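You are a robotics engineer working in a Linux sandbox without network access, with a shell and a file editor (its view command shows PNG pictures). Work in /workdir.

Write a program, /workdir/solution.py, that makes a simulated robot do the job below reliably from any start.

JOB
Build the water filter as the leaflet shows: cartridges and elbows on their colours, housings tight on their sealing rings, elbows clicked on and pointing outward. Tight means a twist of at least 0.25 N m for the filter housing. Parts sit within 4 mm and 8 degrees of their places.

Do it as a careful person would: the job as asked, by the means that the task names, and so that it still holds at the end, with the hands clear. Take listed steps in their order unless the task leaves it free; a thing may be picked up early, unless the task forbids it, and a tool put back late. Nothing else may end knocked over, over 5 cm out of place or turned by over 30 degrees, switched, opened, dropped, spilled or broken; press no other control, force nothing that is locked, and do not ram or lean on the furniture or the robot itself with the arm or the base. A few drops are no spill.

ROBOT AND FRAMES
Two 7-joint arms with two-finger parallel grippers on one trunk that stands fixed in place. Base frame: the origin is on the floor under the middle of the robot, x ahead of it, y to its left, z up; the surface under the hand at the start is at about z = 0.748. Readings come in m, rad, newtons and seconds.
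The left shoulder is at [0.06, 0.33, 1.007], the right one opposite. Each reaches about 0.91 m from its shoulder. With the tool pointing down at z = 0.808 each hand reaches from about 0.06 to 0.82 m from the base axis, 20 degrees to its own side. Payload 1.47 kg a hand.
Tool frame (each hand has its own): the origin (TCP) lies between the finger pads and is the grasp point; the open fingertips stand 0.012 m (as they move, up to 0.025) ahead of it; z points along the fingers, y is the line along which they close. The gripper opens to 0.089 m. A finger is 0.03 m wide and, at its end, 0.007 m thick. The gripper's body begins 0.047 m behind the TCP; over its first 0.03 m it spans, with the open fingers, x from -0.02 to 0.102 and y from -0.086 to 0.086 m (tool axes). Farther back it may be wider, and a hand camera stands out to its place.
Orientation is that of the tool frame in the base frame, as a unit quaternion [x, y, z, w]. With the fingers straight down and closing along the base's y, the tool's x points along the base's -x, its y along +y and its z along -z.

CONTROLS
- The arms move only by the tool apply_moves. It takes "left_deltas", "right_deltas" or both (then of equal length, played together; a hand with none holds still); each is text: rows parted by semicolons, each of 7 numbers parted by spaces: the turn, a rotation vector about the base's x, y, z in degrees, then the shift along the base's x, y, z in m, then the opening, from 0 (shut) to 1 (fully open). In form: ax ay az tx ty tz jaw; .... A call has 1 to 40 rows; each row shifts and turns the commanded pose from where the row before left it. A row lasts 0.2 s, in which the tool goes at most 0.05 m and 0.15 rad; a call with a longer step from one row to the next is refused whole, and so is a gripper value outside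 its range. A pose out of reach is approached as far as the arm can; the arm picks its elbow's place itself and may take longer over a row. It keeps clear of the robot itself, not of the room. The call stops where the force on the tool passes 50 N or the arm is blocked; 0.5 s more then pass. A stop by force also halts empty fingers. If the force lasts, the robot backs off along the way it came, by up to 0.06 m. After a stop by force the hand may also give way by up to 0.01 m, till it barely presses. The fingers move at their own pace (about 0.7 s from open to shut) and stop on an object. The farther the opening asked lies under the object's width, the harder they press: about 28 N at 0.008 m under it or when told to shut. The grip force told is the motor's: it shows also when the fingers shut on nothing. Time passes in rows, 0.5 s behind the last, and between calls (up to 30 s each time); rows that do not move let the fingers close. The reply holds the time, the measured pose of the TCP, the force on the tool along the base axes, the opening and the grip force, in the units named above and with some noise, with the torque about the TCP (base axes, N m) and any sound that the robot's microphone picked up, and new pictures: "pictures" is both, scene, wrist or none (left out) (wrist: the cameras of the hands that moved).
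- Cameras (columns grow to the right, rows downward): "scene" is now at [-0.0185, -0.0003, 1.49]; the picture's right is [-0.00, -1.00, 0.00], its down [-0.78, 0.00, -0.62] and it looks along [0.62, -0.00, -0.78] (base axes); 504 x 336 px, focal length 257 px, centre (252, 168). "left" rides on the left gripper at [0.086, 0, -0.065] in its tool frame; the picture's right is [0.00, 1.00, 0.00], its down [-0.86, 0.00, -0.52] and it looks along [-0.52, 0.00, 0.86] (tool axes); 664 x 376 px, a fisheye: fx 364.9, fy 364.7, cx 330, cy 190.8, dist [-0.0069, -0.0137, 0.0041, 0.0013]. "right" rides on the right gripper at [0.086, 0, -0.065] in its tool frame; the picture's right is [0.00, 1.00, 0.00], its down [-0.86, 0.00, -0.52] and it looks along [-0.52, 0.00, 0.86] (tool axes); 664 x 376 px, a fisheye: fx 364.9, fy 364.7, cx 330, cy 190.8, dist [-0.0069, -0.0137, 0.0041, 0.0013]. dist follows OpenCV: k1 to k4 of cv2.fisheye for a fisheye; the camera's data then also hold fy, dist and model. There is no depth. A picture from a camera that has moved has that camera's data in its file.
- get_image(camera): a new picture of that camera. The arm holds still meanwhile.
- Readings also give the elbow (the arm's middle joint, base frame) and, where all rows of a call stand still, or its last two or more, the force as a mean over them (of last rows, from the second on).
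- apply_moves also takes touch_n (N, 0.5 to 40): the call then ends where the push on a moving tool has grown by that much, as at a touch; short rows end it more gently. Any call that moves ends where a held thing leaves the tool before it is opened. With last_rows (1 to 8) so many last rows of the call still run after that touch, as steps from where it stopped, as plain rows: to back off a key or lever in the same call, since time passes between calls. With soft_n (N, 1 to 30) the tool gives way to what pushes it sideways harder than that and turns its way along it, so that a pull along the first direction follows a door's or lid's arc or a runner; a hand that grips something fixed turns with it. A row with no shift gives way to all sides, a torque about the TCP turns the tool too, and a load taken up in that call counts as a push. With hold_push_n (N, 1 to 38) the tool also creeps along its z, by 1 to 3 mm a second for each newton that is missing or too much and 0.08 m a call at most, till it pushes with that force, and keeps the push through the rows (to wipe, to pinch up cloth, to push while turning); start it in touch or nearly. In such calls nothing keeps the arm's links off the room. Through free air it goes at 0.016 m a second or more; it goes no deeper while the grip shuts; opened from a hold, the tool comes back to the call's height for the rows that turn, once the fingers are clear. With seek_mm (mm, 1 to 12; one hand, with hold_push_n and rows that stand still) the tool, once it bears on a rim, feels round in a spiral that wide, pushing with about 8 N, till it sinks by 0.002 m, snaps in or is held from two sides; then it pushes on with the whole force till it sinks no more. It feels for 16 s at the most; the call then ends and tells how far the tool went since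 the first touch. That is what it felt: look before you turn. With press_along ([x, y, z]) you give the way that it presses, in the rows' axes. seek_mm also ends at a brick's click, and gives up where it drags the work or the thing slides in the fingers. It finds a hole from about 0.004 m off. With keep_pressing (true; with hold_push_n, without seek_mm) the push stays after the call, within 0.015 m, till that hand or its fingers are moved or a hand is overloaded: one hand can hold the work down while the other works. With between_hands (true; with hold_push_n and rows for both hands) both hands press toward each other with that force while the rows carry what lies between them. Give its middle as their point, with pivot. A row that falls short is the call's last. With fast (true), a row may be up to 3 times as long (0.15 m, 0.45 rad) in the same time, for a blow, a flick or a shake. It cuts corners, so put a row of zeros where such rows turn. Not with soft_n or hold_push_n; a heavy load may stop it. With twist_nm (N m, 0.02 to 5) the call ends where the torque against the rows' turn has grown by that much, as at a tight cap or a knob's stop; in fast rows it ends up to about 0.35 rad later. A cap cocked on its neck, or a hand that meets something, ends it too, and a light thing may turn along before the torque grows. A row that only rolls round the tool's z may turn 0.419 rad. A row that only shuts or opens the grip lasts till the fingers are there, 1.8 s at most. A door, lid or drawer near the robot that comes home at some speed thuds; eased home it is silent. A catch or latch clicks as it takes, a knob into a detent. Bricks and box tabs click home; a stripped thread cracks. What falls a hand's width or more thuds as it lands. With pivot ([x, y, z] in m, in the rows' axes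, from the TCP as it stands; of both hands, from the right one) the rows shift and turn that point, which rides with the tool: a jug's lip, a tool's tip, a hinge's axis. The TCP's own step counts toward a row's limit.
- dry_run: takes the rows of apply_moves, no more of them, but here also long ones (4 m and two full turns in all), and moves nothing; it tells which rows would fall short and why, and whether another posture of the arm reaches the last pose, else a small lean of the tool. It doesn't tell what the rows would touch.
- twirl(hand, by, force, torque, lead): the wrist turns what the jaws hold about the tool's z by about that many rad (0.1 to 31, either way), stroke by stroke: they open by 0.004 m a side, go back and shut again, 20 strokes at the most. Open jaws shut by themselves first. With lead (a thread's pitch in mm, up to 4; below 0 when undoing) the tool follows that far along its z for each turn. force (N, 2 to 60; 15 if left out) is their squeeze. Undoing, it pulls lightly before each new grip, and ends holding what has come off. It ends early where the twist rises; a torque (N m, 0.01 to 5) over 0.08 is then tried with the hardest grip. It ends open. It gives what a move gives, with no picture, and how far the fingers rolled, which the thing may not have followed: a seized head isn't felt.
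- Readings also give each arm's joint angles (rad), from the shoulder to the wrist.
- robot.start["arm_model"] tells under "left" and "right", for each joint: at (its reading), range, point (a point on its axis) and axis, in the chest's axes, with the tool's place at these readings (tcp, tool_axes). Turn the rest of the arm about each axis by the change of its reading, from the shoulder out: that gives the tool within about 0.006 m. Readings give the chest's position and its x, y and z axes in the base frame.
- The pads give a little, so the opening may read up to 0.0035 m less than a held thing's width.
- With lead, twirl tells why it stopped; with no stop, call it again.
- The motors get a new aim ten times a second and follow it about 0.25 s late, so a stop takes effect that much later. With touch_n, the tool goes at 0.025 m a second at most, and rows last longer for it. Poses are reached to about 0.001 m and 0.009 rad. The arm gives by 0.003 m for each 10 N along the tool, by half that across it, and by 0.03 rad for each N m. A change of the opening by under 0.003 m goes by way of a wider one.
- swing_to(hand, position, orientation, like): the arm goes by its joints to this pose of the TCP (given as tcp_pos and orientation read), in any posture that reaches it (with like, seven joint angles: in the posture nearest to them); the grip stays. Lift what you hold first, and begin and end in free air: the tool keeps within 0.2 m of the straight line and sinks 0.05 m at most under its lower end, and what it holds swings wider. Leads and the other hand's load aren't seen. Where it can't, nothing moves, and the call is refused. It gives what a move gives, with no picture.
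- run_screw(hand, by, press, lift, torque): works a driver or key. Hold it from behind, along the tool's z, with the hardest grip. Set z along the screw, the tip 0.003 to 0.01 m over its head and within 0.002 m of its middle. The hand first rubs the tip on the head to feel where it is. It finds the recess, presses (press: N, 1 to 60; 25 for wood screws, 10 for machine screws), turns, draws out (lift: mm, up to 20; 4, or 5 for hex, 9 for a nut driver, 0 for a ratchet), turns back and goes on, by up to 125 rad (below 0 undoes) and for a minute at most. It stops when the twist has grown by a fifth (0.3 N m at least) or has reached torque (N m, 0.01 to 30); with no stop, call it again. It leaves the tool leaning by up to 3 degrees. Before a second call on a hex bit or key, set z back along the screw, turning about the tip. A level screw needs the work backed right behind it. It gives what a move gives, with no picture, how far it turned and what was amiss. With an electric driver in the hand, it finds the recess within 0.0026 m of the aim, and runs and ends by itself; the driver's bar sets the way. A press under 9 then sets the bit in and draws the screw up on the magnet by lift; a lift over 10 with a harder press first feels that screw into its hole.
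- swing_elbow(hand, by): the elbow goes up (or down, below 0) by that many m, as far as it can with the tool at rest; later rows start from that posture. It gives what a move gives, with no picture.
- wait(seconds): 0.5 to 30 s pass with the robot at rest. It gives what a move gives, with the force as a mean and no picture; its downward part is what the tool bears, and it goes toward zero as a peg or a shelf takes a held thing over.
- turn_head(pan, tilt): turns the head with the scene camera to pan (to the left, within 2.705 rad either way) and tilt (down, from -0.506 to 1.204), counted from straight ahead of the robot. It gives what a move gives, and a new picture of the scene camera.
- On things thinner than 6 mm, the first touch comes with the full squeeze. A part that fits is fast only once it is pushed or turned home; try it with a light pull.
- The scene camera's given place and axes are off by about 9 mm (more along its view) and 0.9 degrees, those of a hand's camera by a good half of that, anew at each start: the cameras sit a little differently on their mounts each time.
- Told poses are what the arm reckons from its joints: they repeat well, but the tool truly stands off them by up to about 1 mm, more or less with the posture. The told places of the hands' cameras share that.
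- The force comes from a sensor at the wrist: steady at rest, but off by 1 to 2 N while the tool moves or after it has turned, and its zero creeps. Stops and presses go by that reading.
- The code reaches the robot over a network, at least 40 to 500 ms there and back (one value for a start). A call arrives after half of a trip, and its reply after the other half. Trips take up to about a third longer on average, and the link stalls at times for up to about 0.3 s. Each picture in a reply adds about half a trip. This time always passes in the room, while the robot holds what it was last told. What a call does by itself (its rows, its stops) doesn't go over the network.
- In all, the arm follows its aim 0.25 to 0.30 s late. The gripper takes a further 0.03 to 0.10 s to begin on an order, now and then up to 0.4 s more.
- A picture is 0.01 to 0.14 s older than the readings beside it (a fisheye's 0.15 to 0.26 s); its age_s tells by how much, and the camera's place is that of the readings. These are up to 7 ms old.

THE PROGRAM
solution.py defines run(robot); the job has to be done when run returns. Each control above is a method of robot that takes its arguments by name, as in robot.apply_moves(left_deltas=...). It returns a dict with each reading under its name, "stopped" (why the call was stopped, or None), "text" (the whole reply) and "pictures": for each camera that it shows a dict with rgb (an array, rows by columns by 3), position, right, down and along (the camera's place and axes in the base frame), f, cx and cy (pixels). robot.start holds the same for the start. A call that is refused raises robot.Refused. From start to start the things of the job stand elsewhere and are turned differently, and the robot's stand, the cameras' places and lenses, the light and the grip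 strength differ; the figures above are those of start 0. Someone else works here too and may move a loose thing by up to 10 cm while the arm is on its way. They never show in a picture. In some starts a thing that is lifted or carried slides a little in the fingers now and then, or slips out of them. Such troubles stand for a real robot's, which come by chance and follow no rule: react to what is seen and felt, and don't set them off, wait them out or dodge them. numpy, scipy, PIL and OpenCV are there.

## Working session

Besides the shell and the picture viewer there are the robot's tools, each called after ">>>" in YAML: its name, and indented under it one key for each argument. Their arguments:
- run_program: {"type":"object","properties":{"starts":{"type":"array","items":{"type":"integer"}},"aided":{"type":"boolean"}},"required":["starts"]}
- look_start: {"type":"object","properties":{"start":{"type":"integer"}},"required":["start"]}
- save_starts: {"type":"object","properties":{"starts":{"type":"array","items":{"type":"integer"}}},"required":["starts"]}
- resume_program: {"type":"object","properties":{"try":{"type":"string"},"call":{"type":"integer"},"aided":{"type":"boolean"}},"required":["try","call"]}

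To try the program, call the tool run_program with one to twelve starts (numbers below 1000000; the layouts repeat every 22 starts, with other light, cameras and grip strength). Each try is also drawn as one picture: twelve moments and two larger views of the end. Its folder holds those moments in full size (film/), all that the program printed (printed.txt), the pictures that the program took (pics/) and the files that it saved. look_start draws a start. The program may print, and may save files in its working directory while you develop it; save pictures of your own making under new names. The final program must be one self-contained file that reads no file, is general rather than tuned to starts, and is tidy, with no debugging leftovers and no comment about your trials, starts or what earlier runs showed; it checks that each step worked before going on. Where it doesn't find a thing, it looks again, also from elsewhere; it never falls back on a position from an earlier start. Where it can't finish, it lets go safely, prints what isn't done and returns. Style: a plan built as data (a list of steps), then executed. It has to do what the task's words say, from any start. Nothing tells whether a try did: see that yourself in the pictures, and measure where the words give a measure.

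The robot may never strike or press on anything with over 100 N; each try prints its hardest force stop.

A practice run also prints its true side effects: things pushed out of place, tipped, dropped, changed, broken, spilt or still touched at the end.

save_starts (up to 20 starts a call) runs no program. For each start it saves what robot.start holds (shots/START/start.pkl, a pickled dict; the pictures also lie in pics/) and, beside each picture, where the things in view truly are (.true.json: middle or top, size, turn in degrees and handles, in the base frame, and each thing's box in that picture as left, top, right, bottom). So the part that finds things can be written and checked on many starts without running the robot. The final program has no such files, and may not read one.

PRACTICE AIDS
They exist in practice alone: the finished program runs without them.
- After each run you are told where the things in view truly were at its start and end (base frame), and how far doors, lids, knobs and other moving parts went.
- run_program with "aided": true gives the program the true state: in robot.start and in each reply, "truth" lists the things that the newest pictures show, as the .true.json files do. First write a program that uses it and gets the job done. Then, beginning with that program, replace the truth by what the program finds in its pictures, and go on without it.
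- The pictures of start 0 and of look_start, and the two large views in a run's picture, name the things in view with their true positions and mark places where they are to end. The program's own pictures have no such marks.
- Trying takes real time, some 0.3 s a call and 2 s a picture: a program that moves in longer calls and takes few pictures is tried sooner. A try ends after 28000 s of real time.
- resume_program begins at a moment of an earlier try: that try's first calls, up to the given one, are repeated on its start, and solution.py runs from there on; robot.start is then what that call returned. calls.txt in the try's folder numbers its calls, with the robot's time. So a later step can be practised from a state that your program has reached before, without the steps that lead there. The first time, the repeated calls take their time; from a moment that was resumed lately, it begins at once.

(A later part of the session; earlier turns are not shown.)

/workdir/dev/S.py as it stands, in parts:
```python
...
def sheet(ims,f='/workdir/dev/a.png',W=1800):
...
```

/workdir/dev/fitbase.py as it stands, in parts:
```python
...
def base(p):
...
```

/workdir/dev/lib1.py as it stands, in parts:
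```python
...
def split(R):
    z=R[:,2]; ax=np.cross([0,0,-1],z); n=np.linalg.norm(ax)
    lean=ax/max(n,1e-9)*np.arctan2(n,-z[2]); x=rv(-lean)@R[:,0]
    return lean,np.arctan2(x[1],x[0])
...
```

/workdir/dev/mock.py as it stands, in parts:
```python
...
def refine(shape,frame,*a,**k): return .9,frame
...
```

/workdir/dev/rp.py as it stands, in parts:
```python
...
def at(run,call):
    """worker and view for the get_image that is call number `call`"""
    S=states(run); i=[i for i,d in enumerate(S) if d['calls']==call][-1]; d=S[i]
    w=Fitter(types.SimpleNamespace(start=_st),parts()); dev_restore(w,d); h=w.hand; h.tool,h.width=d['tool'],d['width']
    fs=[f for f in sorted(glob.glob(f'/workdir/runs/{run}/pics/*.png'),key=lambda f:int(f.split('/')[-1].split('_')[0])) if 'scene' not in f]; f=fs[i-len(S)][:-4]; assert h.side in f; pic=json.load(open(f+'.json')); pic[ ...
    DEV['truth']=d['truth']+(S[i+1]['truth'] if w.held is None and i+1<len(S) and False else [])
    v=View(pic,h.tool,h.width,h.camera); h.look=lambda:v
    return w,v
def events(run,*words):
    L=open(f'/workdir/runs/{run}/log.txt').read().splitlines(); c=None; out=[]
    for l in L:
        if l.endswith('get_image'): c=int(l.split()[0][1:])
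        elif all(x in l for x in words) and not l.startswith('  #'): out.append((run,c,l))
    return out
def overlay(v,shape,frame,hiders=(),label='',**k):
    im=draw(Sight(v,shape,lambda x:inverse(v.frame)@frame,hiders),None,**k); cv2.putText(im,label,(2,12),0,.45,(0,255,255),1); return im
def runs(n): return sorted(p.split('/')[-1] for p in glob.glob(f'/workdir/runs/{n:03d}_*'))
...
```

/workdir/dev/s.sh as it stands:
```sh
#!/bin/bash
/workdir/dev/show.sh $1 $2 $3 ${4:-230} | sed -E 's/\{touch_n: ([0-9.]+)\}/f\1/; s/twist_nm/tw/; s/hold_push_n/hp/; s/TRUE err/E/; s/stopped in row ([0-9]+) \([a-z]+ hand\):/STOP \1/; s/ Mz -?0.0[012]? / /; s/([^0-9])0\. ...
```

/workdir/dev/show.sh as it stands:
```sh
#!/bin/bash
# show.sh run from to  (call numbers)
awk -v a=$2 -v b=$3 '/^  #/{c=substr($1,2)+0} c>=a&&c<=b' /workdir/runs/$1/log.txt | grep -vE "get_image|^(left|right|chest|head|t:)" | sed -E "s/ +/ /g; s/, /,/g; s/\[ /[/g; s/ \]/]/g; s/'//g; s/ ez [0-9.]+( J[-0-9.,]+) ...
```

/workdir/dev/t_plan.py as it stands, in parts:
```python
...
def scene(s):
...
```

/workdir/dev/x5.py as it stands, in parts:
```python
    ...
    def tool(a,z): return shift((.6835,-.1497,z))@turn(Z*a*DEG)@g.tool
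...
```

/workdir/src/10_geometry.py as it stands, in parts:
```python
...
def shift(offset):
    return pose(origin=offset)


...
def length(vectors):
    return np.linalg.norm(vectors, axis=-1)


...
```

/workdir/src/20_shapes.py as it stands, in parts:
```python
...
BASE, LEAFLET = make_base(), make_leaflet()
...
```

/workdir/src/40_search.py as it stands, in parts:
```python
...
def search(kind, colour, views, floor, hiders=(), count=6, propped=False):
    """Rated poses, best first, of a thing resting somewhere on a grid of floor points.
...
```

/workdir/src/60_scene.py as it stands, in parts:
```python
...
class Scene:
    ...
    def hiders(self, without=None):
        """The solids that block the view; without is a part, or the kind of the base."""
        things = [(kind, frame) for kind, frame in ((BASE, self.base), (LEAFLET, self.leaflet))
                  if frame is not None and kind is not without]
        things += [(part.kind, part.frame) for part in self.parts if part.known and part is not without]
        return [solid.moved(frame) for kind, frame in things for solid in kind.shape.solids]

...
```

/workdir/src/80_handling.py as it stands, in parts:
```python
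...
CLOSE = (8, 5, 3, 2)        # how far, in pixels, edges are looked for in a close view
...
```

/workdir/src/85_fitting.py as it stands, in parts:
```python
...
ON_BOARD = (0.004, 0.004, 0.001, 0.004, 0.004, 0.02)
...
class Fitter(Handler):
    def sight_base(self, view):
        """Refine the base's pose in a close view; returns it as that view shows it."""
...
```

View /workdir/runs/031_start45/film.png

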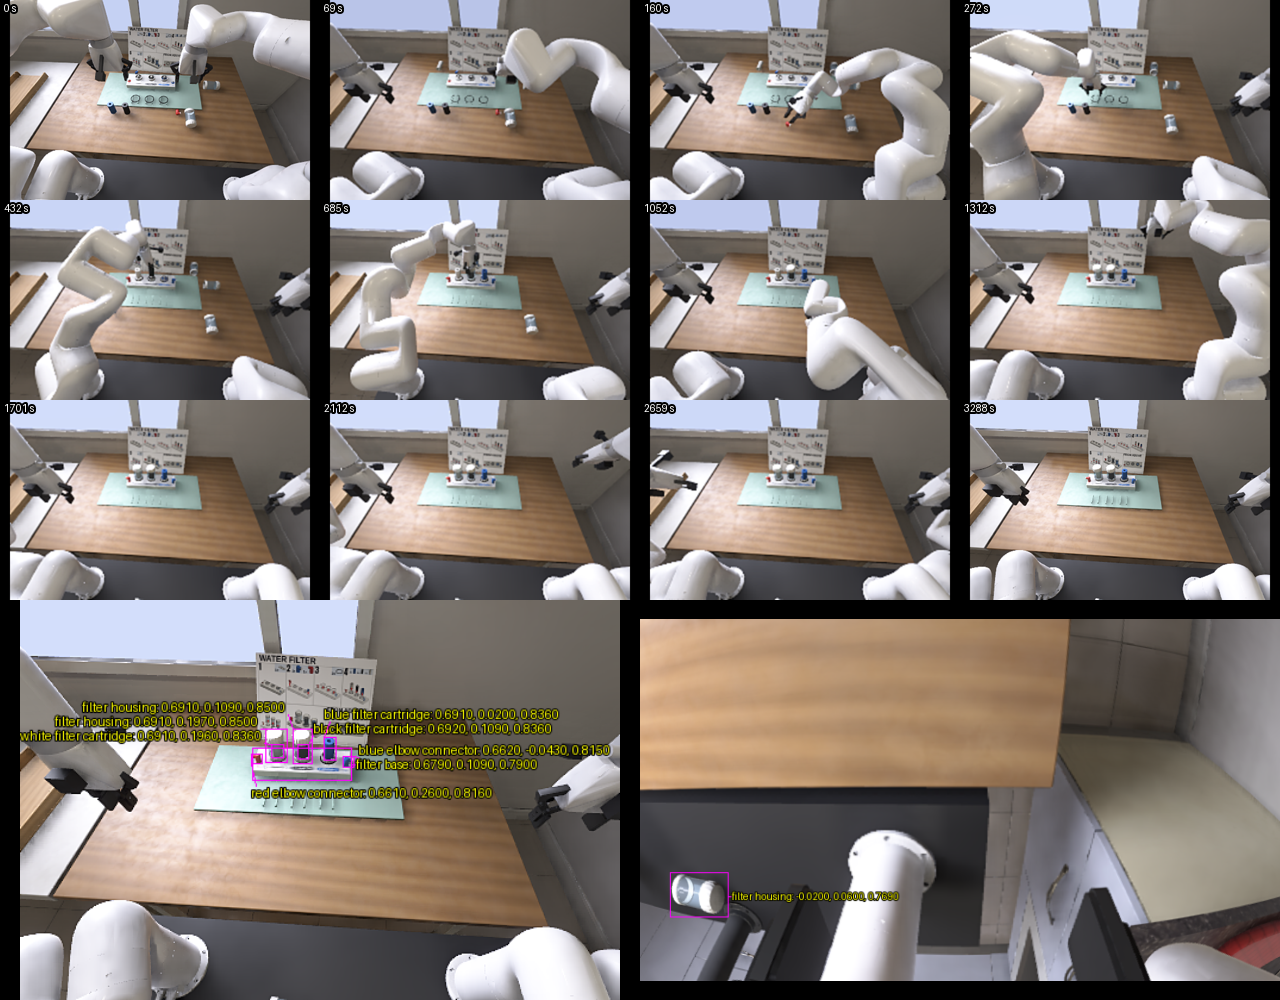

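```bash
cd /workdir; for f in runs/*/log.txt; do grep -n "left the tool" $f | grep "#" | while IFS=: read n rest; do echo "== $f"; sed -n "$((n-1))p;${n}p;$((n+2))p;$((n+3))p" $f | grep "^  #" | sed -E 's/ F \[.*\] w / w /; s/ ez .* T\[/ T[/' | cut -c1-120; done; done
```

```text
== runs/016_start26/log.txt
  #221 t655 l n2  p [0.5545, -0.1341, 0.8488] w 0.0588 22.9 T[0.554, -0.136, 0.809] 0/-131
  #222 t657 l n24  p [0.5712, -0.101, 1.0045] w 0 18.8 T[0.574, -0.132, 0.809] 0/-135
  #223 t662 l n18  p [0.3007, 0.4204, 1.0493] w 0 18.6 T[0.729, 0.095, 0.85] 0/159
  #224 t665 r n14  p [0.4714, -0.1718, 0.9879] w 0.0889 0.1 T[0.574, -0.132, 0.809] 0/-135
== runs/016_start29/log.txt
  #64 t186 l n2  p [0.524, 0.0307, 0.785] w 0.0629 0 T[0.523, 0.03, 0.77] 0/-90
  #65 t189 l n2  p [0.524, 0.0307, 0.7852] w 0.0588 2.5 T[0.524, 0.03, 0.771] 1/-90
  #67 get_image
== runs/016_start30/log.txt
  #30 t120 l n2  p [0.4454, -0.0556, 0.7846] w 0.02 28.1 T[0.442, -0.057, 0.765] 1/26
  #31 t124 l n40  p [0.5024, 0.0099, 0.9094] w 0 22.6 T[0.292, 0.002, 0.757] 90/-23
  #32 t129 l n18  p [0.4024, -0.0603, 0.9879] w 0.0888 0.1 T[0.292, 0.002, 0.757] 90/-23
  #33 get_image
== runs/016_start30/log.txt
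  #48 t172 r n2  p [0.284, -0.0158, 0.7792] w 0.0275 27.7 T[0.292, 0.002, 0.757] 90/-22
  #49 t178 r n39  p [0.3333, -0.0188, 0.9107] w 0 20.9 T[0.462, 0.081, 0.764] 180/98
  #50 t182 r n16  p [0.2373, -0.0728, 0.988] w 0.0888 0 T[0.462, 0.081, 0.764] 180/98
  #51 get_image
== runs/016_start30/log.txt
  #182 t638 r n27  p [0.3701, -0.197, 0.8325] w 0 22.9 T[0.402, -0.055, 0.76] 67/121
  #183 t643 r n17  p [0.2673, -0.2694, 0.989] w 0.0888 0.1 T[0.536, -0.051, 0.77] 0/-90
== runs/016_start30/log.txt
  #347 t1078 l n2  p [0.5341, 0.3332, 0.8325] w 0.0352 27.8 T[0.34, 0.281, 0.75] 0/-125
  #348 t1080 l n35  p [0.5331, 0.3299, 0.9466] w 0 22.6 T[0.34, 0.281, 0.75] 0/-125
  #349 t1083 l n10  p [0.4358, 0.2625, 0.9875] w 0.0888 0.1 T[0.34, 0.281, 0.75] 0/-125
  #350 get_image
== runs/016_start33/log.txt
  #375 t960 r n2  p [0.3438, -0.2082, 0.8372] w 0.0583 27.7 T[0.682, -0.047, 0.807] 15/-120
  #376 t962 r n15  p [0.3436, -0.2078, 0.964] w 0 20.9 T[0.682, -0.047, 0.807] 15/-120
  #377 t965 r n9  p [0.2445, -0.2788, 0.9876] w 0.0888 0.2 T[0.682, -0.047, 0.807] 15/-120
  #378 get_image
== runs/016_start33/log.txt
  #532 t1291 l n2  p [0.8013, 0.3482, 0.7788] w 0.0343 27.4 T[0.828, 0.348, 0.765] 90/-90
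  #533 t1293 l n34  p [0.7851, 0.3333, 0.9074] w 0 17.2 T[0.827, 0.275, 0.765] 90/-87
  #534 t1295 l n7  p [0.7109, 0.2634, 0.9874] w 0.0888 0 T[0.682, 0.128, 0.836] 0/-21
  #535 t1297 l n3  p [0.7099, 0.2618, 0.9873] w 0.0888 0 T[0.682, 0.128, 0.836] 0/-21
== runs/016_start33/log.txt
  #726 t1736 l n2  p [0.388, 0.2523, 0.8376] w 0.0583 27.8 T[0.353, -0.004, 0.788] 0/-11
  #727 t1738 l n15  p [0.3885, 0.2515, 0.9641] w 0 21.2 T[0.353, -0.004, 0.788] 0/-11
  #728 t1742 l n13  p [0.3269, -0.1302, 0.9882] w 0.0888 0 T[0.353, -0.004, 0.788] 0/-11
  #729 get_image
== runs/019_start30/log.txt
  #8 t776 l n2  p [0.5299, 0.0395, 0.7826] w 0.0616 13.7 T[0.539, 0.038, 0.77] 0/-91
  #9 t778 l n6  p [0.5391, 0.0426, 0.803] w 0.0557 0.1 T[0.539, 0.038, 0.77] 0/-91
  #11 t783 l n2  p [0.5388, 0.0398, 0.7919] w 0.0656 0.1 T[0.538, 0.04, 0.77] 0/-97
  #12 t785 l n5  p [0.5344, 0.0401, 0.8128] w 0.0656 0 T[0.538, 0.04, 0.77] 0/-97
== runs/024_start24/log.txt
  #214 t574 l n2  p [0.4731, 0.3819, 0.7799] w 0.0345 27.3 T[0.471, 0.41, 0.766] 90/3
  #215 t576 l n40  p [0.4733, 0.3796, 0.9268] w 0 22.7 T[0.473, 0.384, 0.772] 100/10
  #216 t578 l n6  p [0.4734, 0.3798, 0.9717] w 0 22.4 T[0.473, 0.384, 0.772] 100/10
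  #217 t583 l n23  p [0.3797, 0.325, 0.9875] w 0.0887 0 T[0.473, 0.384, 0.772] 100/10
== runs/024_start24/log.txt
  #224 t597 l n2  p [0.473, 0.3578, 0.7853] w 0.034 27.7 T[0.473, 0.384, 0.772] 100/10
  #225 t599 l n40  p [0.4724, 0.3586, 0.9288] w 0 22.9 T[0.471, 0.374, 0.773] 101/12
  #226 t601 l n6  p [0.4722, 0.3585, 0.9737] w 0 22.8 T[0.471, 0.374, 0.773] 101/12
  #227 t607 l n23  p [0.3493, 0.2887, 0.9879] w 0.0887 0.1 T[0.471, 0.374, 0.773] 101/12
== runs/024_start30/log.txt
  #128 t414 l n2  p [0.4083, 0.1623, 0.7787] w 0.0336 27.8 T[0.421, 0.162, 0.765] 90/-90
  #129 t422 l n32  p [0.3469, 0.0732, 0.8139] w 0 20.3 T[0.304, 0.014, 0.766] 90/147
  #130 t424 l n6  p [0.3476, 0.0729, 0.8596] w 0 20.1 T[0.304, 0.014, 0.766] 90/147
  #131 t430 l n26  p [0.2475, -0.0196, 0.9887] w 0.0888 0.1 T[0.304, 0.014, 0.766] 90/147
== runs/024_start36/log.txt
  #537 t1282 l n2  p [0.3927, 0.0993, 0.7693] w 0.0584 2.6 T[0.392, 0.099, 0.75] 0/-61
  #538 t1285 l n15  p [0.3922, 0.0985, 0.8958] w 0.0572 0.2 T[0.393, 0.104, 0.75] 0/-64
  #539 t1287 l n6  p [0.3921, 0.0982, 0.9413] w 0.0572 0.1 T[0.393, 0.104, 0.75] 0/-64
  #540 t1290 l n12  p [0.2778, 0.035, 0.988] w 0.0888 0.1 T[0.393, 0.104, 0.75] 0/-64
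== runs/024_start36/log.txt
  #1109 t2583 l n2  p [0.5535, 0.277, 0.8311] w 0.0352 22.4 T[0.556, 0.279, 0.8] 0/56
  #1110 t2586 l n22  p [0.6725, 0.1759, 0.9452] w 0 18 T[0.578, 0.195, 0.778] 90/123
  #1111 t2588 l n6  p [0.6712, 0.1776, 0.9902] w 0 17.9 T[0.578, 0.195, 0.778] 90/123
  #1112 t2590 l n3  p [0.6725, 0.1766, 0.9903] w 0 17.2 T[0.578, 0.195, 0.778] 90/123
== runs/030_start36/log.txt
  #116 t328 r n2  p [0.392, -0.0929, 0.7724] w 0.0588 2.9 T[0.391, -0.099, 0.75] 0/-91
  #117 t330 r n15  p [0.3937, -0.0936, 0.7919] w 0.0576 0 T[0.391, -0.099, 0.75] 0/-91
  #118 t332 r n7  p [0.3916, -0.0928, 0.8348] w 0.0576 0.1 T[0.391, -0.099, 0.75] 0/-91
== runs/030_start36/log.txt
  #145 t391 r n2  p [0.3917, -0.0931, 0.7724] w 0.0584 1.9 T[0.391, -0.099, 0.751] 1/-91
  #146 t392 r n15  p [0.3933, -0.092, 0.7938] w 0.058 0.2 T[0.39, -0.099, 0.75] 0/-91
  #147 t394 r n7  p [0.3908, -0.0937, 0.8346] w 0.0576 0 T[0.39, -0.099, 0.75] 0/-91
== runs/031_start36/log.txt
  #29 t100 r n2  p [0.67, -0.1823, 0.7959] w 0.0268 22.8 T[0.67, -0.182, 0.777] 2/-170
  #30 t104 r n25  p [0.3937, -0.0038, 0.8714] w 0 18.5 T[0.388, -0.005, 0.757] 90/150
  #31 t106 r n6  p [0.3958, -0.0025, 0.9207] w 0 18 T[0.39, -0.008, 0.757] 90/149
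  #32 t108 r n3  p [0.3925, -0.0035, 0.916] w 0 18.7 T[0.39, -0.008, 0.757] 90/149
== runs/031_start36/log.txt
  #41 t134 l n2  p [0.3976, 0.0022, 0.7802] w 0.0276 22.6 T[0.39, -0.008, 0.757] 90/149
  #42 t140 l n38  p [0.3932, 0.0171, 0.905] w 0 17.1 T[0.358, 0.11, 0.757] 90/74
  #43 t142 l n7  p [0.4149, 0.0218, 0.9443] w 0 17.6 T[0.358, 0.11, 0.757] 90/74
  #44 t148 l n21  p [0.2687, -0.0963, 0.9886] w 0.0888 0.1 T[0.358, 0.11, 0.757] 90/74
== runs/031_start38/log.txt
  #234 t631 l n2  p [0.4782, -0.1599, 0.8465] w 0.0589 23.5 T[0.477, -0.163, 0.81] 0/-61
  #235 t633 l n22  p [0.483, -0.1481, 1.0021] w 0 19.8 T[0.401, -0.166, 0.778] 90/-85
  #236 t635 l n7  p [0.4849, -0.1478, 1.0492] w 0 19.5 T[0.401, -0.166, 0.778] 90/-85
  #237 t636 l n3  p [0.4827, -0.148, 1.0475] w 0 19.8 T[0.401, -0.166, 0.778] 90/-85
== runs/031_start39/log.txt
  #61 t192 r n2  p [0.4176, -0.0158, 0.7823] w 0.0201 27.8 T[0.418, -0.015, 0.765] 0/177
  #62 t200 r n40  p [0.6057, -0.176, 0.9083] w 0 22.4 T[0.591, -0.159, 0.769] 90/41
  #63 t202 r n7  p [0.6009, -0.1823, 0.9525] w 0 22.3 T[0.591, -0.159, 0.769] 90/41
  #64 t207 r n15  p [0.5146, -0.2551, 0.9885] w 0.0887 0 T[0.591, -0.159, 0.769] 90/41
== runs/031_start39/log.txt
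  #316 t837 r n2  p [0.3526, -0.1115, 0.8341] w 0.0585 27.6 T[0.353, -0.106, 0.797] 0/119
  #317 t841 r n17  p [0.6569, 0.0144, 0.9762] w 0 20.7 T[0.682, -0.06, 0.85] 0/-90
  #318 t843 r n6  p [0.6575, 0.0126, 1.0223] w 0 21.2 T[0.682, -0.06, 0.85] 0/-90
  #319 t844 r n3  p [0.6567, 0.0139, 1.0209] w 0 21 T[0.682, -0.06, 0.85] 0/-90
== runs/031_start45/log.txt
  #206 t544 l n2  p [0.4431, -0.0123, 0.7811] w 0.0589 27.8 T[0.424, -0.047, 0.777] 90/-30
  #207 t546 l n27  p [0.4731, 0.0013, 0.9551] w 0 20.8 T[0.319, 0.029, 0.778] 90/173
  #208 t548 l n6  p [0.4669, 0.006, 0.9981] w 0 20.8 T[0.201, 0.043, 0.778] 90/-7
  #209 t555 l n28  p [0.3616, -0.1123, 0.9864] w 0.0887 0 T[0.371, -0.253, 0.777] 90/90
```

```bash
cd /workdir; dev/s.sh 031_start44 30 62 170; echo ...; grep -B3 -A3 -E "^  #(318|319|320|321|322|323|324|325) " runs/031_start44/log.txt | sed -E 's/ M \[[^]]*\]//' | cut -c1-260
```

```text
 #30 r n11 f5 p [.4574,-.0341,.784] F [.2,-.1,.0] w .0295 0 T[.45,-.033,.764] 0/-12
 #31 r n2 p [.4576,-.0341,.7843] F [-.2,-.3,.6] w .0202 27.9 T[.45,-.033,.764] 0/-12
 #32 r n26 p [.6497,.1836,.8622] F [-.3,-.4,-2.0] w .0202 28 T[.65,.192,.843] 1/-89
inspect red elbow .647 [-.706 .180 .714] [.1 .9 -1.5] E [-.4 -0. .7] at [.65,.192,.843] tilt 1/1.2 yaw -89.0
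sight base .765 [-.2 2.7 .1] [-.010 -.005 -.207] E [-1. 3.6 .1] [.67,.04,.79] -90.0
line up [1.6 3.6 -10.1]
 #34 r n5 p [.6503,.1875,.8526] F [-.3,.0,-1.7] w .0202 28 T[.651,.196,.833] 0/-90
inspect red elbow .702 [-.643 .189 .655] [-0. .9 -1.5] E [-.6 -.3 1.1] at [.651,.196,.833] tilt 0/.4 yaw -90.0
sight base .773 [.446 .854 .054] [-.004 -.007 .099] E [-.5 4.5 .1] [.67,.04,.79] -90.0
line up [1.197 .527 -.531]
 #36 r n5 p [.6504,.1884,.8527] F [-.3,-.4,-2.0] w .0202 27.5 T[.651,.196,.833] 1/-90
 #37 r n17 f3 p [.6511,.1883,.8492] F [-.1,.0,.6] w .0202 28.1 TOUCH 6 T[.652,.196,.829] 1/-90
lowered red elbow .018
 #38 r n3 {hp: 5,seek_mm: 4} p [.651,.1839,.8417] F [.6,.3,.4] w .0202 27.8 STOP 3 it sank and bears again,or is held from
sought red elbow .010
 #39 r n10 {hp: 15} p [.6513,.1838,.8353] F [-7.1,-6.1,14.2] Mz .06 w .0202 27.4 {heard: snap} T[.652,.192,.816] 1/-90
 #40 r n13 f2.5 p [.6512,.1837,.8353] F [.6,.6,1.1] w .0202 28.3 TOUCH 2 T[.652,.192,.816] 1/-90
 #41 r n13 f2.5 p [.6513,.184,.8353] F [.0,.0,-.8] w .0202 27.5 TOUCH 5 T[.652,.192,.816] 1/-90
pulled 0
 #42 r n2 p [.651,.1837,.8353] F [-.7,-.7,-.2] w .0202 27.5 T[.652,.192,.816] 1/-90
inspect red elbow .663 [-.665 .190 .720] [0. .8 -1.5] E [-.7 -.2 .7] at [.652,.192,.816] tilt 1/1.0 yaw -90.0
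sight base .783 [.118 -.218 -.090] [-.039 -.008 .091] E [-.4 4.3 -.1] [.67,.04,.79] -90.0
 #44 r n2 p [.651,.1837,.8353] F [-.1,-.1,-.2] w .0299 0 T[.652,.192,.816] 1/-90
 #45 r n7 p [.6506,.1838,.8802] F [-.2,.2,.0] w .0299 .1 T[.652,.192,.816] 1/-90
sight base .715 [-.070 -.664 -.493] [-.066 .018 -.054] E [-.5 3.6 -.5] [.67,.04,.79] -90.0
VERIFY red elbow .477 .639 [-2.6 -.9 16.9] [-4.2 5.8 .8] E [-.9 2.3 14.7] at [.652,.192,.816] tilt 1/7.2 yaw -90.0
SETBACK the red elbow was not seen home on its place
leg red elbow left tilt 0 w .02 cost .447 .447 .895 to [.652 .189 .815] [-.073 .100 .992] True
 #47 r n23 p [.3007,-.4208,1.0492] F [-.8,1.5,-1.7] w .0299 0 T[.439,.12,.764] 0/0
 #48 l n21 p [.6462,.1929,.8945] F [-.4,.7,-.8] w .0295 0 T[.652,.192,.816] 1/-90
confirm red elbow .424 [-1.4 5.5 -0.] [.3 .4 -1.5] E [-2.1 7.7 15.4] at [.652,.192,.816] tilt 1/6.7 yaw -90.0
SETBACK the red elbow was not seen where it was expected
leg red elbow left tilt 15 w .02 cost .596 .596 1.193 to [.652 .189 .815] [-.073 .100 .992] True
 #50 l n13 p [.6461,.1902,.8946] F [-.7,.6,-.6] Mz -.04 w .0295 .1 T[.652,.192,.816] 1/-90
confirm red elbow .466 [-.293 1.014 -1.139] [-.4 .9 -1.7] E [-.8 3.4 14.2] at [.652,.192,.816] tilt 1/7.1 yaw -90.0
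 #52 l n12 f5 p [.6503,.191,.8487] F [.3,.0,-.1] w .0295 0 T[.652,.192,.816] 1/-90
 #53 l n2 p [.6503,.1911,.8487] F [.2,1.4,.4] w .0202 28.1 T[.652,.192,.816] 1/-90
 #54 l n10 {hp: 15} p [.6507,.191,.8485] F [-7.0,3.2,15.1] w .0202 28.1 T[.652,.192,.816] 0/-90
 #55 l n10 {hp: 20} p [.651,.191,.8484] F [-9.2,3.8,20.6] Mz -.03 w .0202 27.8 T[.652,.192,.815] 1/-90
 #56 l n10 {hp: 26} p [.6511,.1907,.8468] F [-11.7,4.9,25.4] Mz -.03 w .0205 27.8 T[.652,.192,.815] 1/-90
 #57 l n13 f2.5 p [.6513,.1907,.8469] F [-3.0,1.5,2.1] w .0205 27.7 TOUCH 2 T[.652,.192,.816] 1/-90
 #58 l n12 f2.5 p [.6513,.1907,.847] F [-2.9,1.4,1.3] w .0205 28.1 TOUCH 7 T[.652,.192,.816] 1/-90
pulled .000
 #59 l n2 p [.6513,.1907,.847] F [-5.0,.5,2.0] w .0205 27.8 T[.652,.192,.816] 1/-90
inspect red elbow .665 [-5.9 .8 9.8] [2.2 7.5 -.8] E [.8 1. 2.7] at [.652,.192,.816] tilt 1/1.6 yaw -90.0
sight base .891 [.4 -3.3 .2] [.002 -.013 -.018] E [-0. .3 .2] [.67,.04,.79] -90.0
 #61 l n2 p [.6513,.1907,.847] F [.0,.0,-.4] w .031 .1 T[.652,.192,.816] 1/-90
 #62 l n7 p [.6517,.1906,.8921] F [-.2,.0,-.6] w .031 .1 T[.652,.192,.816] 1/-90
...
confirm housing 0.7038 [-0.4238 -0.6766 -0.0021] [-0.3156  0.0683 -0.0259] TRUE err [-0.8  0.6  0.8] at [0.556, -0.289, 0.809] tilt 0/0.1 yaw -146.0
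  #316 t809 r n12 {'touch_n': 5} p [0.555, -0.2867, 0.8483] F [-0.3, 0.0, -0.2] w 0.0688 0.1 ez 1.18 J2.7,-0.8,-2.1,1.6,2.1,-1.2,-1.3   T[0.556, -0.289, 0.809] 0/-146
  #317 t811 r n2  p [0.5551, -0.2866, 0.8486] F [-0.4, 0.0, 0.4] w 0.0587 27.9 ez 1.18 J2.7,-0.8,-2.1,1.6,2.1,-1.2,-1.3   T[0.557, -0.288, 0.809] 0/-146
  #318 t814 r n20  p [0.6079, -0.185, 0.9698] F [0.0, 0.0, -0.7] w 0.0587 27.1 ez 1.13 J3.1,-1.1,-1.7,0.9,1.8,-1.7,-2.0  {'right hand out of reach, approached as far as the arm can': 'row 11 (row 11: joint 1, 6 at its end (1 is at the shoulder); short by 0.019
  #319 t815 r n8  p [0.5783, -0.2543, 1.0342] F [-0.6, 0.1, -0.8] w 0.0587 27.9 ez 1.17 J3.1,-0.9,-2.3,0.7,2.5,-1.6,-2.6  {'right hand out of reach, approached as far as the arm can': 'row 4 (row 4: joint 1, 6 at its end (1 is at the shoulder); short by 0.04 m
  #320 t816 r n10  p [0.5808, -0.2455, 1.0313] F [-0.4, -0.1, -1.3] w 0.0587 27.6 ez 1.17 J3.1,-0.9,-2.3,0.7,2.5,-1.6,-2.6  {'right hand out of reach, approached as far as the arm can': 'row 1 (row 1: joint 1, 6 at its end (1 is at the shoulder); short by 0.01
SETBACK the right arm fell short of a pose
  #321 t820 r n25  p [0.3661, -0.1161, 0.968] F [-0.4, 0.1, 0.3] w 0.0587 27.7 ez 1.09 J2.7,-1.4,-1.1,2.1,2.0,-1.7,-3.1  {'right hand out of reach, approached as far as the arm can': 'row 16 (row 16: joint 6, 7 at its end (1 is at the shoulder); short by 0.006
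  #322 t824 r n18  p [0.5358, -0.2784, 1.0658] F [-0.8, 0.1, -1.1] w 0.0587 27.5 ez 1.21 J3.0,-0.7,-2.6,0.9,2.8,-1.7,-3.1  {'right hand out of reach, approached as far as the arm can': 'row 14 (row 14: joint 6, 7 at its end (1 is at the shoulder); short by 0.0
  #323 t827 r n23  p [0.3702, -0.1241, 0.9737] F [0.3, -0.3, -0.1] w 0.0587 28 ez 1.09 J2.6,-1.4,-1.1,2.0,2.0,-1.7,-3.1  {'right hand out of reach, approached as far as the arm can': 'row 14 (row 14: joint 6, 7 at its end (1 is at the shoulder); short by 0.016
SETBACK the right arm fell short of a pose
  #324 t830 r n13  p [0.3502, -0.1045, 0.8615] F [0.1, -0.3, -0.2] w 0.0587 27.2 ez 1.14 J2.5,-1.1,-1.4,2.4,1.9,-1.2,-2.6   T[0.352, -0.103, 0.822] 0/-26
  #325 t835 r n33 {'touch_n': 2.5} p [0.3508, -0.1042, 0.8371] F [0.0, -0.1, 0.2] w 0.0587 28.1 ez 1.14 J2.5,-1.1,-1.4,2.4,1.8,-1.1,-2.5 stopped in row 19 (right hand): the force on the tool changed by as much as was asked  T[0.352, -0.103, 0.798] 0/-26
  #326 t836 r n2  p [0.3508, -0.1042, 0.8371] F [-0.5, -0.2, 0.1] w 0.0688 0.1 ez 1.14 J2.5,-1.1,-1.4,2.4,1.8,-1.1,-2.5   T[0.352, -0.103, 0.797] 0/-26
  #327 t838 r n7  p [0.3503, -0.1051, 0.8818] F [-0.1, 0.0, -0.1] w 0.0688 0.1 ez 1.15 J2.5,-1.1,-1.3,2.3,1.9,-1.2,-2.6   T[0.352, -0.103, 0.797] 0/-26
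  #328 t842 r n19  p [0.2591, -0.1859, 0.9883] F [0.1, -0.2, -0.4] w 0.0889 0.1 ez 1.26 J2.1,-0.7,-0.6,2.7,2.2,-1.3,-1.1   T[0.352, -0.103, 0.797] 0/-26
```

```bash
cd /workdir; grep -E "^  #(30[0-9]|31[0-5]) " runs/031_start44/log.txt | sed -E 's/ F \[.*\] w / w /' | cut -c1-200 | tail -9; grep -E "^  #[0-9]+ t[0-9]+ r " runs/031_start44/log.txt | awk '{c=substr($1,2)+0} c<316' | tail -60 | sed -E 's/ F \[.*\] w / w /; s/\{[^}]*\}//' | cut -c1-110 | awk 'NR%4==0'
cd dev;  export OMP_NUM_THREADS=1 OPENBLAS_NUM_THREADS=1; cat > q.py <<'E'
from rp import *
ims=[]
for run,c in (('031_start44',33),('031_start44',46)):
    w,v=at(run,c)
    fr=w.sight_base(v)
    ims.append(overlay(v,BASE.shape,fr,w.scene.hiders(BASE),sc=2,crop=False))
    for d in (0,-.002,-.004,-.006):
        s,f=refine(BASE.shape,shift(Y*d)@fr,[v],ON_BOARD,w.scene.hiders(BASE),(3,2))
        print(d,s,1000*(f-fr)[:3,3])
sheet(ims,W=1400)
E
python q.py
```

```text
  #307 t790 l n2  p [0.6817, 0.1285, 0.8915] w 0.0587 27.8 ez 1.19 J0.5,0.7,-0.3,1.2,0.2,1.2,1.4   T[0.682, 0.129, 0.85] 0/-161
  #308 t791 l n39 {'hold_push_n': 4, 'press_along': [0, 0, -1], 'twist_nm': 0.38} p [0.6816, 0.1285, 0.8915] w 0.0587 27.1 ez 1.19 J0.5,0.7,-0.3,1.2,0.2,1.2,1.4 stopped in row 4 (left hand): the torqu
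  #309 t792 l n2  p [0.6815, 0.1285, 0.8914] w 0.0691 0.1 ez 1.19 J0.5,0.7,-0.3,1.2,0.2,1.2,1.4   T[0.682, 0.129, 0.85] 0/-162
  #310 t793 l n2  p [0.6828, 0.1286, 0.8913] w 0.0691 0.1 ez 1.19 J0.5,0.7,-0.3,1.2,0.2,1.2,1.4   T[0.682, 0.129, 0.85] 0/-162
  #311 t795 l n6  p [0.683, 0.1289, 0.9363] w 0.0691 0 ez 1.2 J0.5,0.7,-0.3,1.1,0.2,1.3,1.4   T[0.682, 0.129, 0.85] 0/-162
  #312 get_image
  #313 t801 l n18  p [0.3004, 0.4201, 1.0505] w 0.0691 0 ez 1.23 J0.4,-0.9,-0.4,2.4,-0.4,1.6,0.1   T[0.682, 0.129, 0.85] 0/-162
  #314 t805 r n18  p [0.5553, -0.2868, 0.8933] w 0.0688 0 ez 1.19 J2.7,-0.8,-2.1,1.6,2.1,-1.2,-1.4   T[0.556, -0.289, 0.809] 0/-146
  #315 get_image
  #18 t55 r n12  p [0.4404, -0.3202, 1.0672] w 0.0889 0.1 ez 1.26 J0.1,-0.8,-0.0,2.6,-0.1,0.8,0.1   
  #26 t70 r n27  p [0.5959, 0.0164, 0.9526] w 0.0889 0 ez 1.26 J0.5,0.4,0.1,1.6,-0.1,0.9,-1.6   
  #32 t104 r n26  p [0.6497, 0.1836, 0.8622] w 0.0202 28 ez 1.09 J0.6,1.1,0.1,0.8,0.4,1.0,-1.1   T[0.65, 0.192
  #38 t119 r n3  p [0.651, 0.1839, 0.8417] w 0.0202 27.8 ez 1.08 J0.6,1.1,0.1,0.8,0.4,0.9,-1.1 stopped in row 
  #42 t125 r n2  p [0.651, 0.1837, 0.8353] w 0.0202 27.5 ez 1.09 J0.6,1.1,0.1,0.8,0.4,0.9,-1.1   T[0.652, 0.19
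  #125 t312 r n22  p [0.5244, -0.0502, 0.8291] w 0.0688 0.1 ez 1.25 J0.3,0.4,0.2,1.9,-0.1,0.8,0.6   T[0.525, -
  #130 t319 r n2  p [0.5248, -0.0502, 0.7853] w 0.0587 2.3 ez 1.24 J0.3,0.5,0.2,1.9,-0.2,0.7,0.6   T[0.525, -0
  #136 t330 r n5  p [0.6819, -0.0465, 0.8328] w 0.0587 2.6 ez 1.13 J0.4,1.0,0.1,1.0,-0.1,1.3,1.0   T[0.681, -0
  #142 t338 r n2  p [0.6818, -0.0464, 0.8191] w 0.0684 0.1 ez 1.13 J0.4,1.0,0.1,1.0,-0.1,1.2,1.0   T[0.681, -0
  #189 t446 r n12  p [0.7531, -0.1757, 0.8479] w 0.0684 0.1 ez 1.2 J0.3,0.7,-0.1,1.6,-0.6,0.5,1.1   T[0.757, -
  #194 t462 r n17  p [0.6796, 0.0381, 0.907] w 0.0583 27.3 ez 1.21 J0.1,0.7,0.5,1.6,-0.2,0.5,-0.3   T[0.683, 0
  #199 t470 r n7  p [0.6794, 0.0379, 0.9418] w 0.0688 0 ez 1.22 J0.1,0.6,0.5,1.5,-0.2,0.6,-0.3   T[0.682, 0.04
  #247 t618 r n2  p [0.3702, -0.1433, 0.7834] w 0.0587 27.9 ez 1.26 J-0.9,-0.5,1.8,2.7,2.3,0.2,-1.3   T[0.405,
  #252 t632 r n2  p [0.3557, -0.0086, 0.8333] w 0.0688 0.1 ez 1 J2.7,-1.6,-1.6,1.6,2.6,-1.1,-1.4   T[0.353, -0
sight base 0.6388 [-0.2  2.7  0.1] [-0.004  -0.0059 -0.2085] TRUE err [-1.   3.6  0.1] [0.67, 0.04, 0.79] -90.0
0 0.6386627793366807 [-0.   0.   0.1]
-0.002 0.7112741896898819 [ 0.3 -3.3 -0.1]
-0.004 0.7095342397267997 [ 0.5 -3.3 -0.2]
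-0.006 0.44375160486324644 [-1.  -7.1  0.1]
sight base 0.7153 [-0.0707 -0.6649 -0.4932] [-0.0667  0.0182 -0.0544] TRUE err [-0.5  3.6 -0.5] [0.67, 0.04, 0.79] -90.0
0 0.7325733861927227 [ 0.  -0.  -0.2]
-0.002 0.9357128519227577 [-0.1 -3.1  0.2]
-0.004 0.9406860945535429 [-0.  -3.2  0.1]
-0.006 0.5917190959440508 [-1.  -7.2  0.2]
```

View /workdir/dev/a.png

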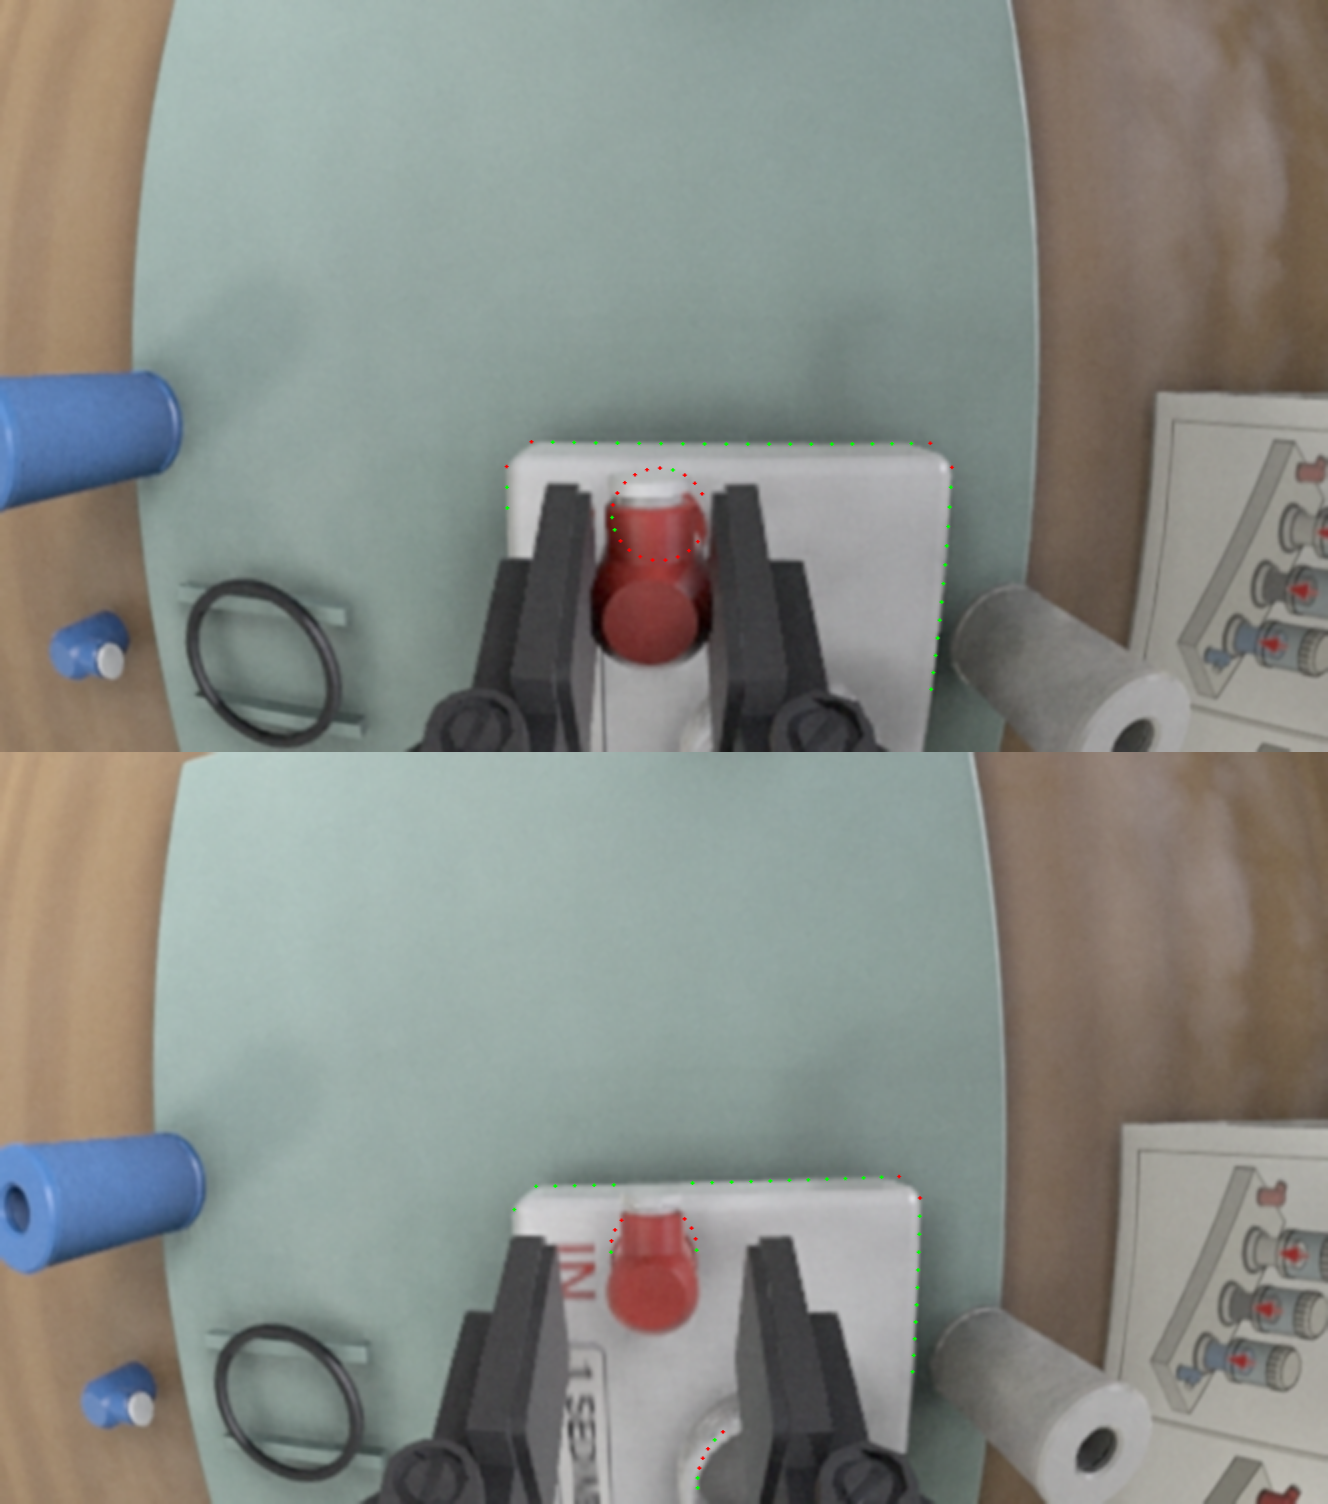

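```bash
cd /workdir/dev;  export OMP_NUM_THREADS=1 OPENBLAS_NUM_THREADS=1; cat > t_base.py <<'E'
from rp import *
import re,multiprocessing as mp
def one(run):
    out=[]
    for _,c,l in events(run,'sight base','TRUE'):
        m=re.search(r'\] \[([^\]]*)\] (\S+)$',l); t=np.array([float(x) for x in m.group(1).split(',')])+Z*.006
        w,v=at(run,c); sc=w.scene
        if w.held: w.held.frame=w.hand.tool@w.in_hand
        prior=shift(np.r_[np.random.default_rng(c).normal(size=2)*.001,0]+(t-sc.base[:3,3])*(1,1,0))@sc.base
        fits=[refine(BASE.shape,prior,[v],ON_BOARD,sc.hiders(BASE),r,tries=12) for r in (CLOSE,CLOSE[2:])]
        out.append((run,c,[(s,1000*length((f[:3,3]-t)[:2])) for s,f in fits]))
    return out
with mp.Pool(2) as p: R=sum(p.map(one,runs(31)),[])
A=np.array([r[2] for r in R]); print(len(A))
best=np.where(A[:,1,0]>A[:,0,0],A[:,1,1],A[:,0,1])
for n,e in (('wide',A[:,0,1]),('short',A[:,1,1]),('best',best)): print(n,np.quantile(e,[.5,.9,.99,1]).round(2),(e>2).sum())
for r,b in zip(R,best):
    if b>2 or r[2][0][1]>2: print(r[0],r[1],np.round(r[2],2).tolist())
E
time python t_base.py
```

```text
411
wide [0.8 1.6 3.3 3.6] 32
short [0.8 1.9 3.4 4. ] 39
best [0.8 1.6 3.4 4. ] 34
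031_start36 102 [[0.89, 2.97], [0.89, 2.97]]
031_start36 792 [[0.81, 2.45], [0.8, 2.46]]
031_start37 32 [[0.78, 2.63], [0.78, 2.62]]
031_start37 34 [[0.83, 1.53], [0.84, 3.23]]
031_start37 44 [[0.84, 2.95], [0.84, 2.95]]
031_start37 47 [[0.69, 2.24], [0.78, 1.5]]
031_start37 58 [[0.87, 3.04], [0.88, 3.05]]
031_start37 191 [[0.62, 3.27], [0.56, 2.68]]
031_start38 162 [[0.89, 2.07], [0.89, 2.07]]
031_start38 229 [[0.88, 2.47], [0.88, 2.45]]
031_start38 249 [[0.88, 3.04], [0.89, 3.06]]
031_start38 252 [[0.85, 2.9], [0.85, 2.9]]
031_start38 259 [[0.79, 3.33], [0.79, 3.32]]
031_start38 297 [[0.84, 2.96], [0.84, 2.94]]
031_start38 329 [[0.79, 3.28], [0.8, 3.38]]
031_start38 367 [[0.9, 3.06], [0.9, 3.14]]
031_start38 369 [[0.87, 3.5], [0.87, 3.51]]
031_start39 354 [[0.75, 2.05], [0.75, 2.05]]
031_start39 404 [[0.78, 1.98], [0.79, 2.02]]
031_start40 76 [[0.74, 2.84], [0.74, 2.84]]
031_start40 259 [[0.83, 2.31], [0.83, 2.31]]
031_start40 297 [[0.83, 2.21], [0.83, 2.31]]
031_start40 313 [[0.73, 3.13], [0.74, 3.17]]
031_start40 362 [[0.72, 2.05], [0.74, 3.59]]
031_start41 261 [[0.64, 0.77], [0.71, 3.99]]
031_start41 276 [[0.81, 2.3], [0.83, 2.29]]
031_start41 389 [[0.67, 1.27], [0.68, 3.59]]
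031_start43 35 [[0.73, 2.47], [0.73, 2.43]]
031_start43 45 [[0.8, 2.54], [0.8, 2.56]]
031_start43 48 [[0.81, 2.51], [0.82, 2.53]]
031_start43 263 [[0.73, 3.19], [0.69, 2.76]]
031_start44 46 [[0.72, 3.63], [0.94, 0.75]]
031_start44 272 [[0.8, 2.0], [0.8, 2.0]]
031_start44 348 [[0.82, 2.51], [0.82, 2.53]]
031_start45 243 [[0.79, 2.3], [0.8, 2.37]]
031_start45 825 [[0.79, 2.45], [0.79, 2.43]]
real	3m13.163s
user	5m13.330s
sys	0m0.632s
```

```bash
cd /workdir; cat runs/031*/log.txt runs/024*/log.txt | grep -E "^  #[0-9]+ t[0-9]+ [lr] n[0-9]+  p \[0\.(29|30)[0-9]*, -?0\.4[12]" | sed -E 's/^  #[0-9]+ t[0-9]+ ([lr]) .* ez ([0-9.]+) J([^ ]*).*/\1 \2 \3/' | awk '{split($3,j,","); if (j[6]<0.8 || j[1]>1.5 || j[5]>1.2 || j[5]<-1.2 || j[3]>1.5||j[3]<-1.5) print; else n++} END{print n" normal"}' | sort | uniq -c
```

```text
      1 218 normal
      1 l 0.97 2.0,-1.9,-0.4,2.2,-0.8,2.6,1.3
      1 l 0.98 1.8,-1.8,-0.5,2.3,-0.9,2.5,1.2
      1 l 0.98 1.9,-1.8,-0.4,2.2,-0.9,2.5,1.2
      3 l 0.98 1.9,-1.8,-0.4,2.2,-0.9,2.6,1.2
      2 l 0.99 1.8,-1.8,-0.5,2.2,-0.9,2.5,1.2
      1 l 0.99 1.8,-1.8,-0.5,2.3,-0.9,2.5,1.1
      2 l 1 1.7,-1.7,-0.5,2.3,-0.9,2.4,1.1
      1 l 1 1.8,-1.8,-0.5,2.3,-0.9,2.5,1.1
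      1 l 1.01 1.7,-1.7,-0.5,2.3,-0.9,2.4,1.0
      1 l 1.01 1.7,-1.7,-0.5,2.3,-0.9,2.4,1.1
      1 l 1.02 -1.5,1.7,2.6,2.3,-0.8,2.4,1.0
      2 l 1.02 -1.5,1.7,2.6,2.3,-0.9,2.4,1.0
      1 l 1.02 -1.6,1.7,2.6,2.3,-0.8,2.3,1.0
      2 l 1.02 1.6,-1.7,-0.6,2.3,-0.8,2.3,1.0
      1 l 1.02 1.6,-1.7,-0.6,2.3,-0.9,2.4,1.0
      1 l 1.03 -1.6,1.6,2.5,2.3,-0.8,2.3,0.9
      3 l 1.03 -1.6,1.6,2.6,2.3,-0.8,2.3,0.9
      2 l 1.04 -1.6,1.6,2.5,2.3,-0.8,2.3,0.9
      1 l 1.09 -1.9,1.4,2.5,2.3,-0.8,2.0,0.7
      1 l 1.11 -2.0,1.3,2.5,2.3,-0.7,2.0,0.6
      1 l 1.16 -2.3,1.2,2.5,2.4,-0.6,1.8,0.4
      3 l 1.17 -2.3,1.1,2.5,2.4,-0.6,1.8,0.4
      1 l 1.18 -2.4,1.1,2.5,2.4,-0.5,1.7,0.3
      1 l 1.18 -2.4,1.1,2.5,2.4,-0.6,1.7,0.4
      1 l 1.2 -2.5,1.0,2.6,2.4,-0.5,1.7,0.2
      1 l 1.2 -2.5,1.0,2.6,2.4,-0.5,1.7,0.3
      2 l 1.22 2.0,0.9,-2.7,2.4,0.4,1.6,-0.8
      1 l 1.23 2.1,0.9,-2.7,2.4,0.3,1.6,-0.8
      1 l 1.24 2.3,0.8,-2.8,2.4,0.3,1.5,-0.7
      2 r 0.96 2.0,-1.9,-0.3,2.2,-0.8,2.7,1.4
      1 r 0.96 2.1,-1.9,-0.3,2.2,-0.8,2.7,1.4
      1 r 0.97 1.9,-1.8,-0.4,2.2,-0.8,2.6,1.3
      1 r 0.97 2.0,-1.8,-0.4,2.2,-0.8,2.6,1.3
      2 r 0.97 2.0,-1.9,-0.3,2.2,-0.8,2.7,1.4
      5 r 0.97 2.0,-1.9,-0.4,2.2,-0.8,2.6,1.3
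      1 r 0.97 2.0,-1.9,-0.4,2.2,-0.8,2.7,1.3
      5 r 0.97 2.0,-1.9,-0.4,2.2,-0.8,2.7,1.4
      1 r 0.97 2.1,-1.9,-0.3,2.2,-0.8,2.7,1.4
      1 r 0.98 1.9,-1.8,-0.4,2.2,-0.8,2.6,1.3
      3 r 0.98 1.9,-1.8,-0.4,2.2,-0.9,2.6,1.2
      1 r 0.98 1.9,-1.8,-0.4,2.2,-0.9,2.6,1.3
      1 r 0.99 1.8,-1.8,-0.5,2.3,-0.9,2.5,1.2
      1 r 1.1 -2.0,1.4,2.5,2.4,-0.7,2.0,0.6
      1 r 1.16 -2.2,1.2,2.5,2.4,-0.6,1.8,0.4
      2 r 1.16 -2.3,1.2,2.5,2.4,-0.6,1.8,0.4
      1 r 1.17 -2.3,1.1,2.5,2.4,-0.6,1.7,0.4
      1 r 1.18 -2.4,1.1,2.5,2.4,-0.6,1.7,0.4
      1 r 1.19 -2.5,1.1,2.5,2.4,-0.5,1.7,0.3
      2 r 1.2 -2.6,1.0,2.6,2.4,-0.5,1.6,0.2
      1 r 1.21 1.4,-0.9,-0.9,2.1,2.5,-1.7,-2.4
      1 r 1.24 2.3,0.8,-2.8,2.4,0.2,1.5,-0.7
```

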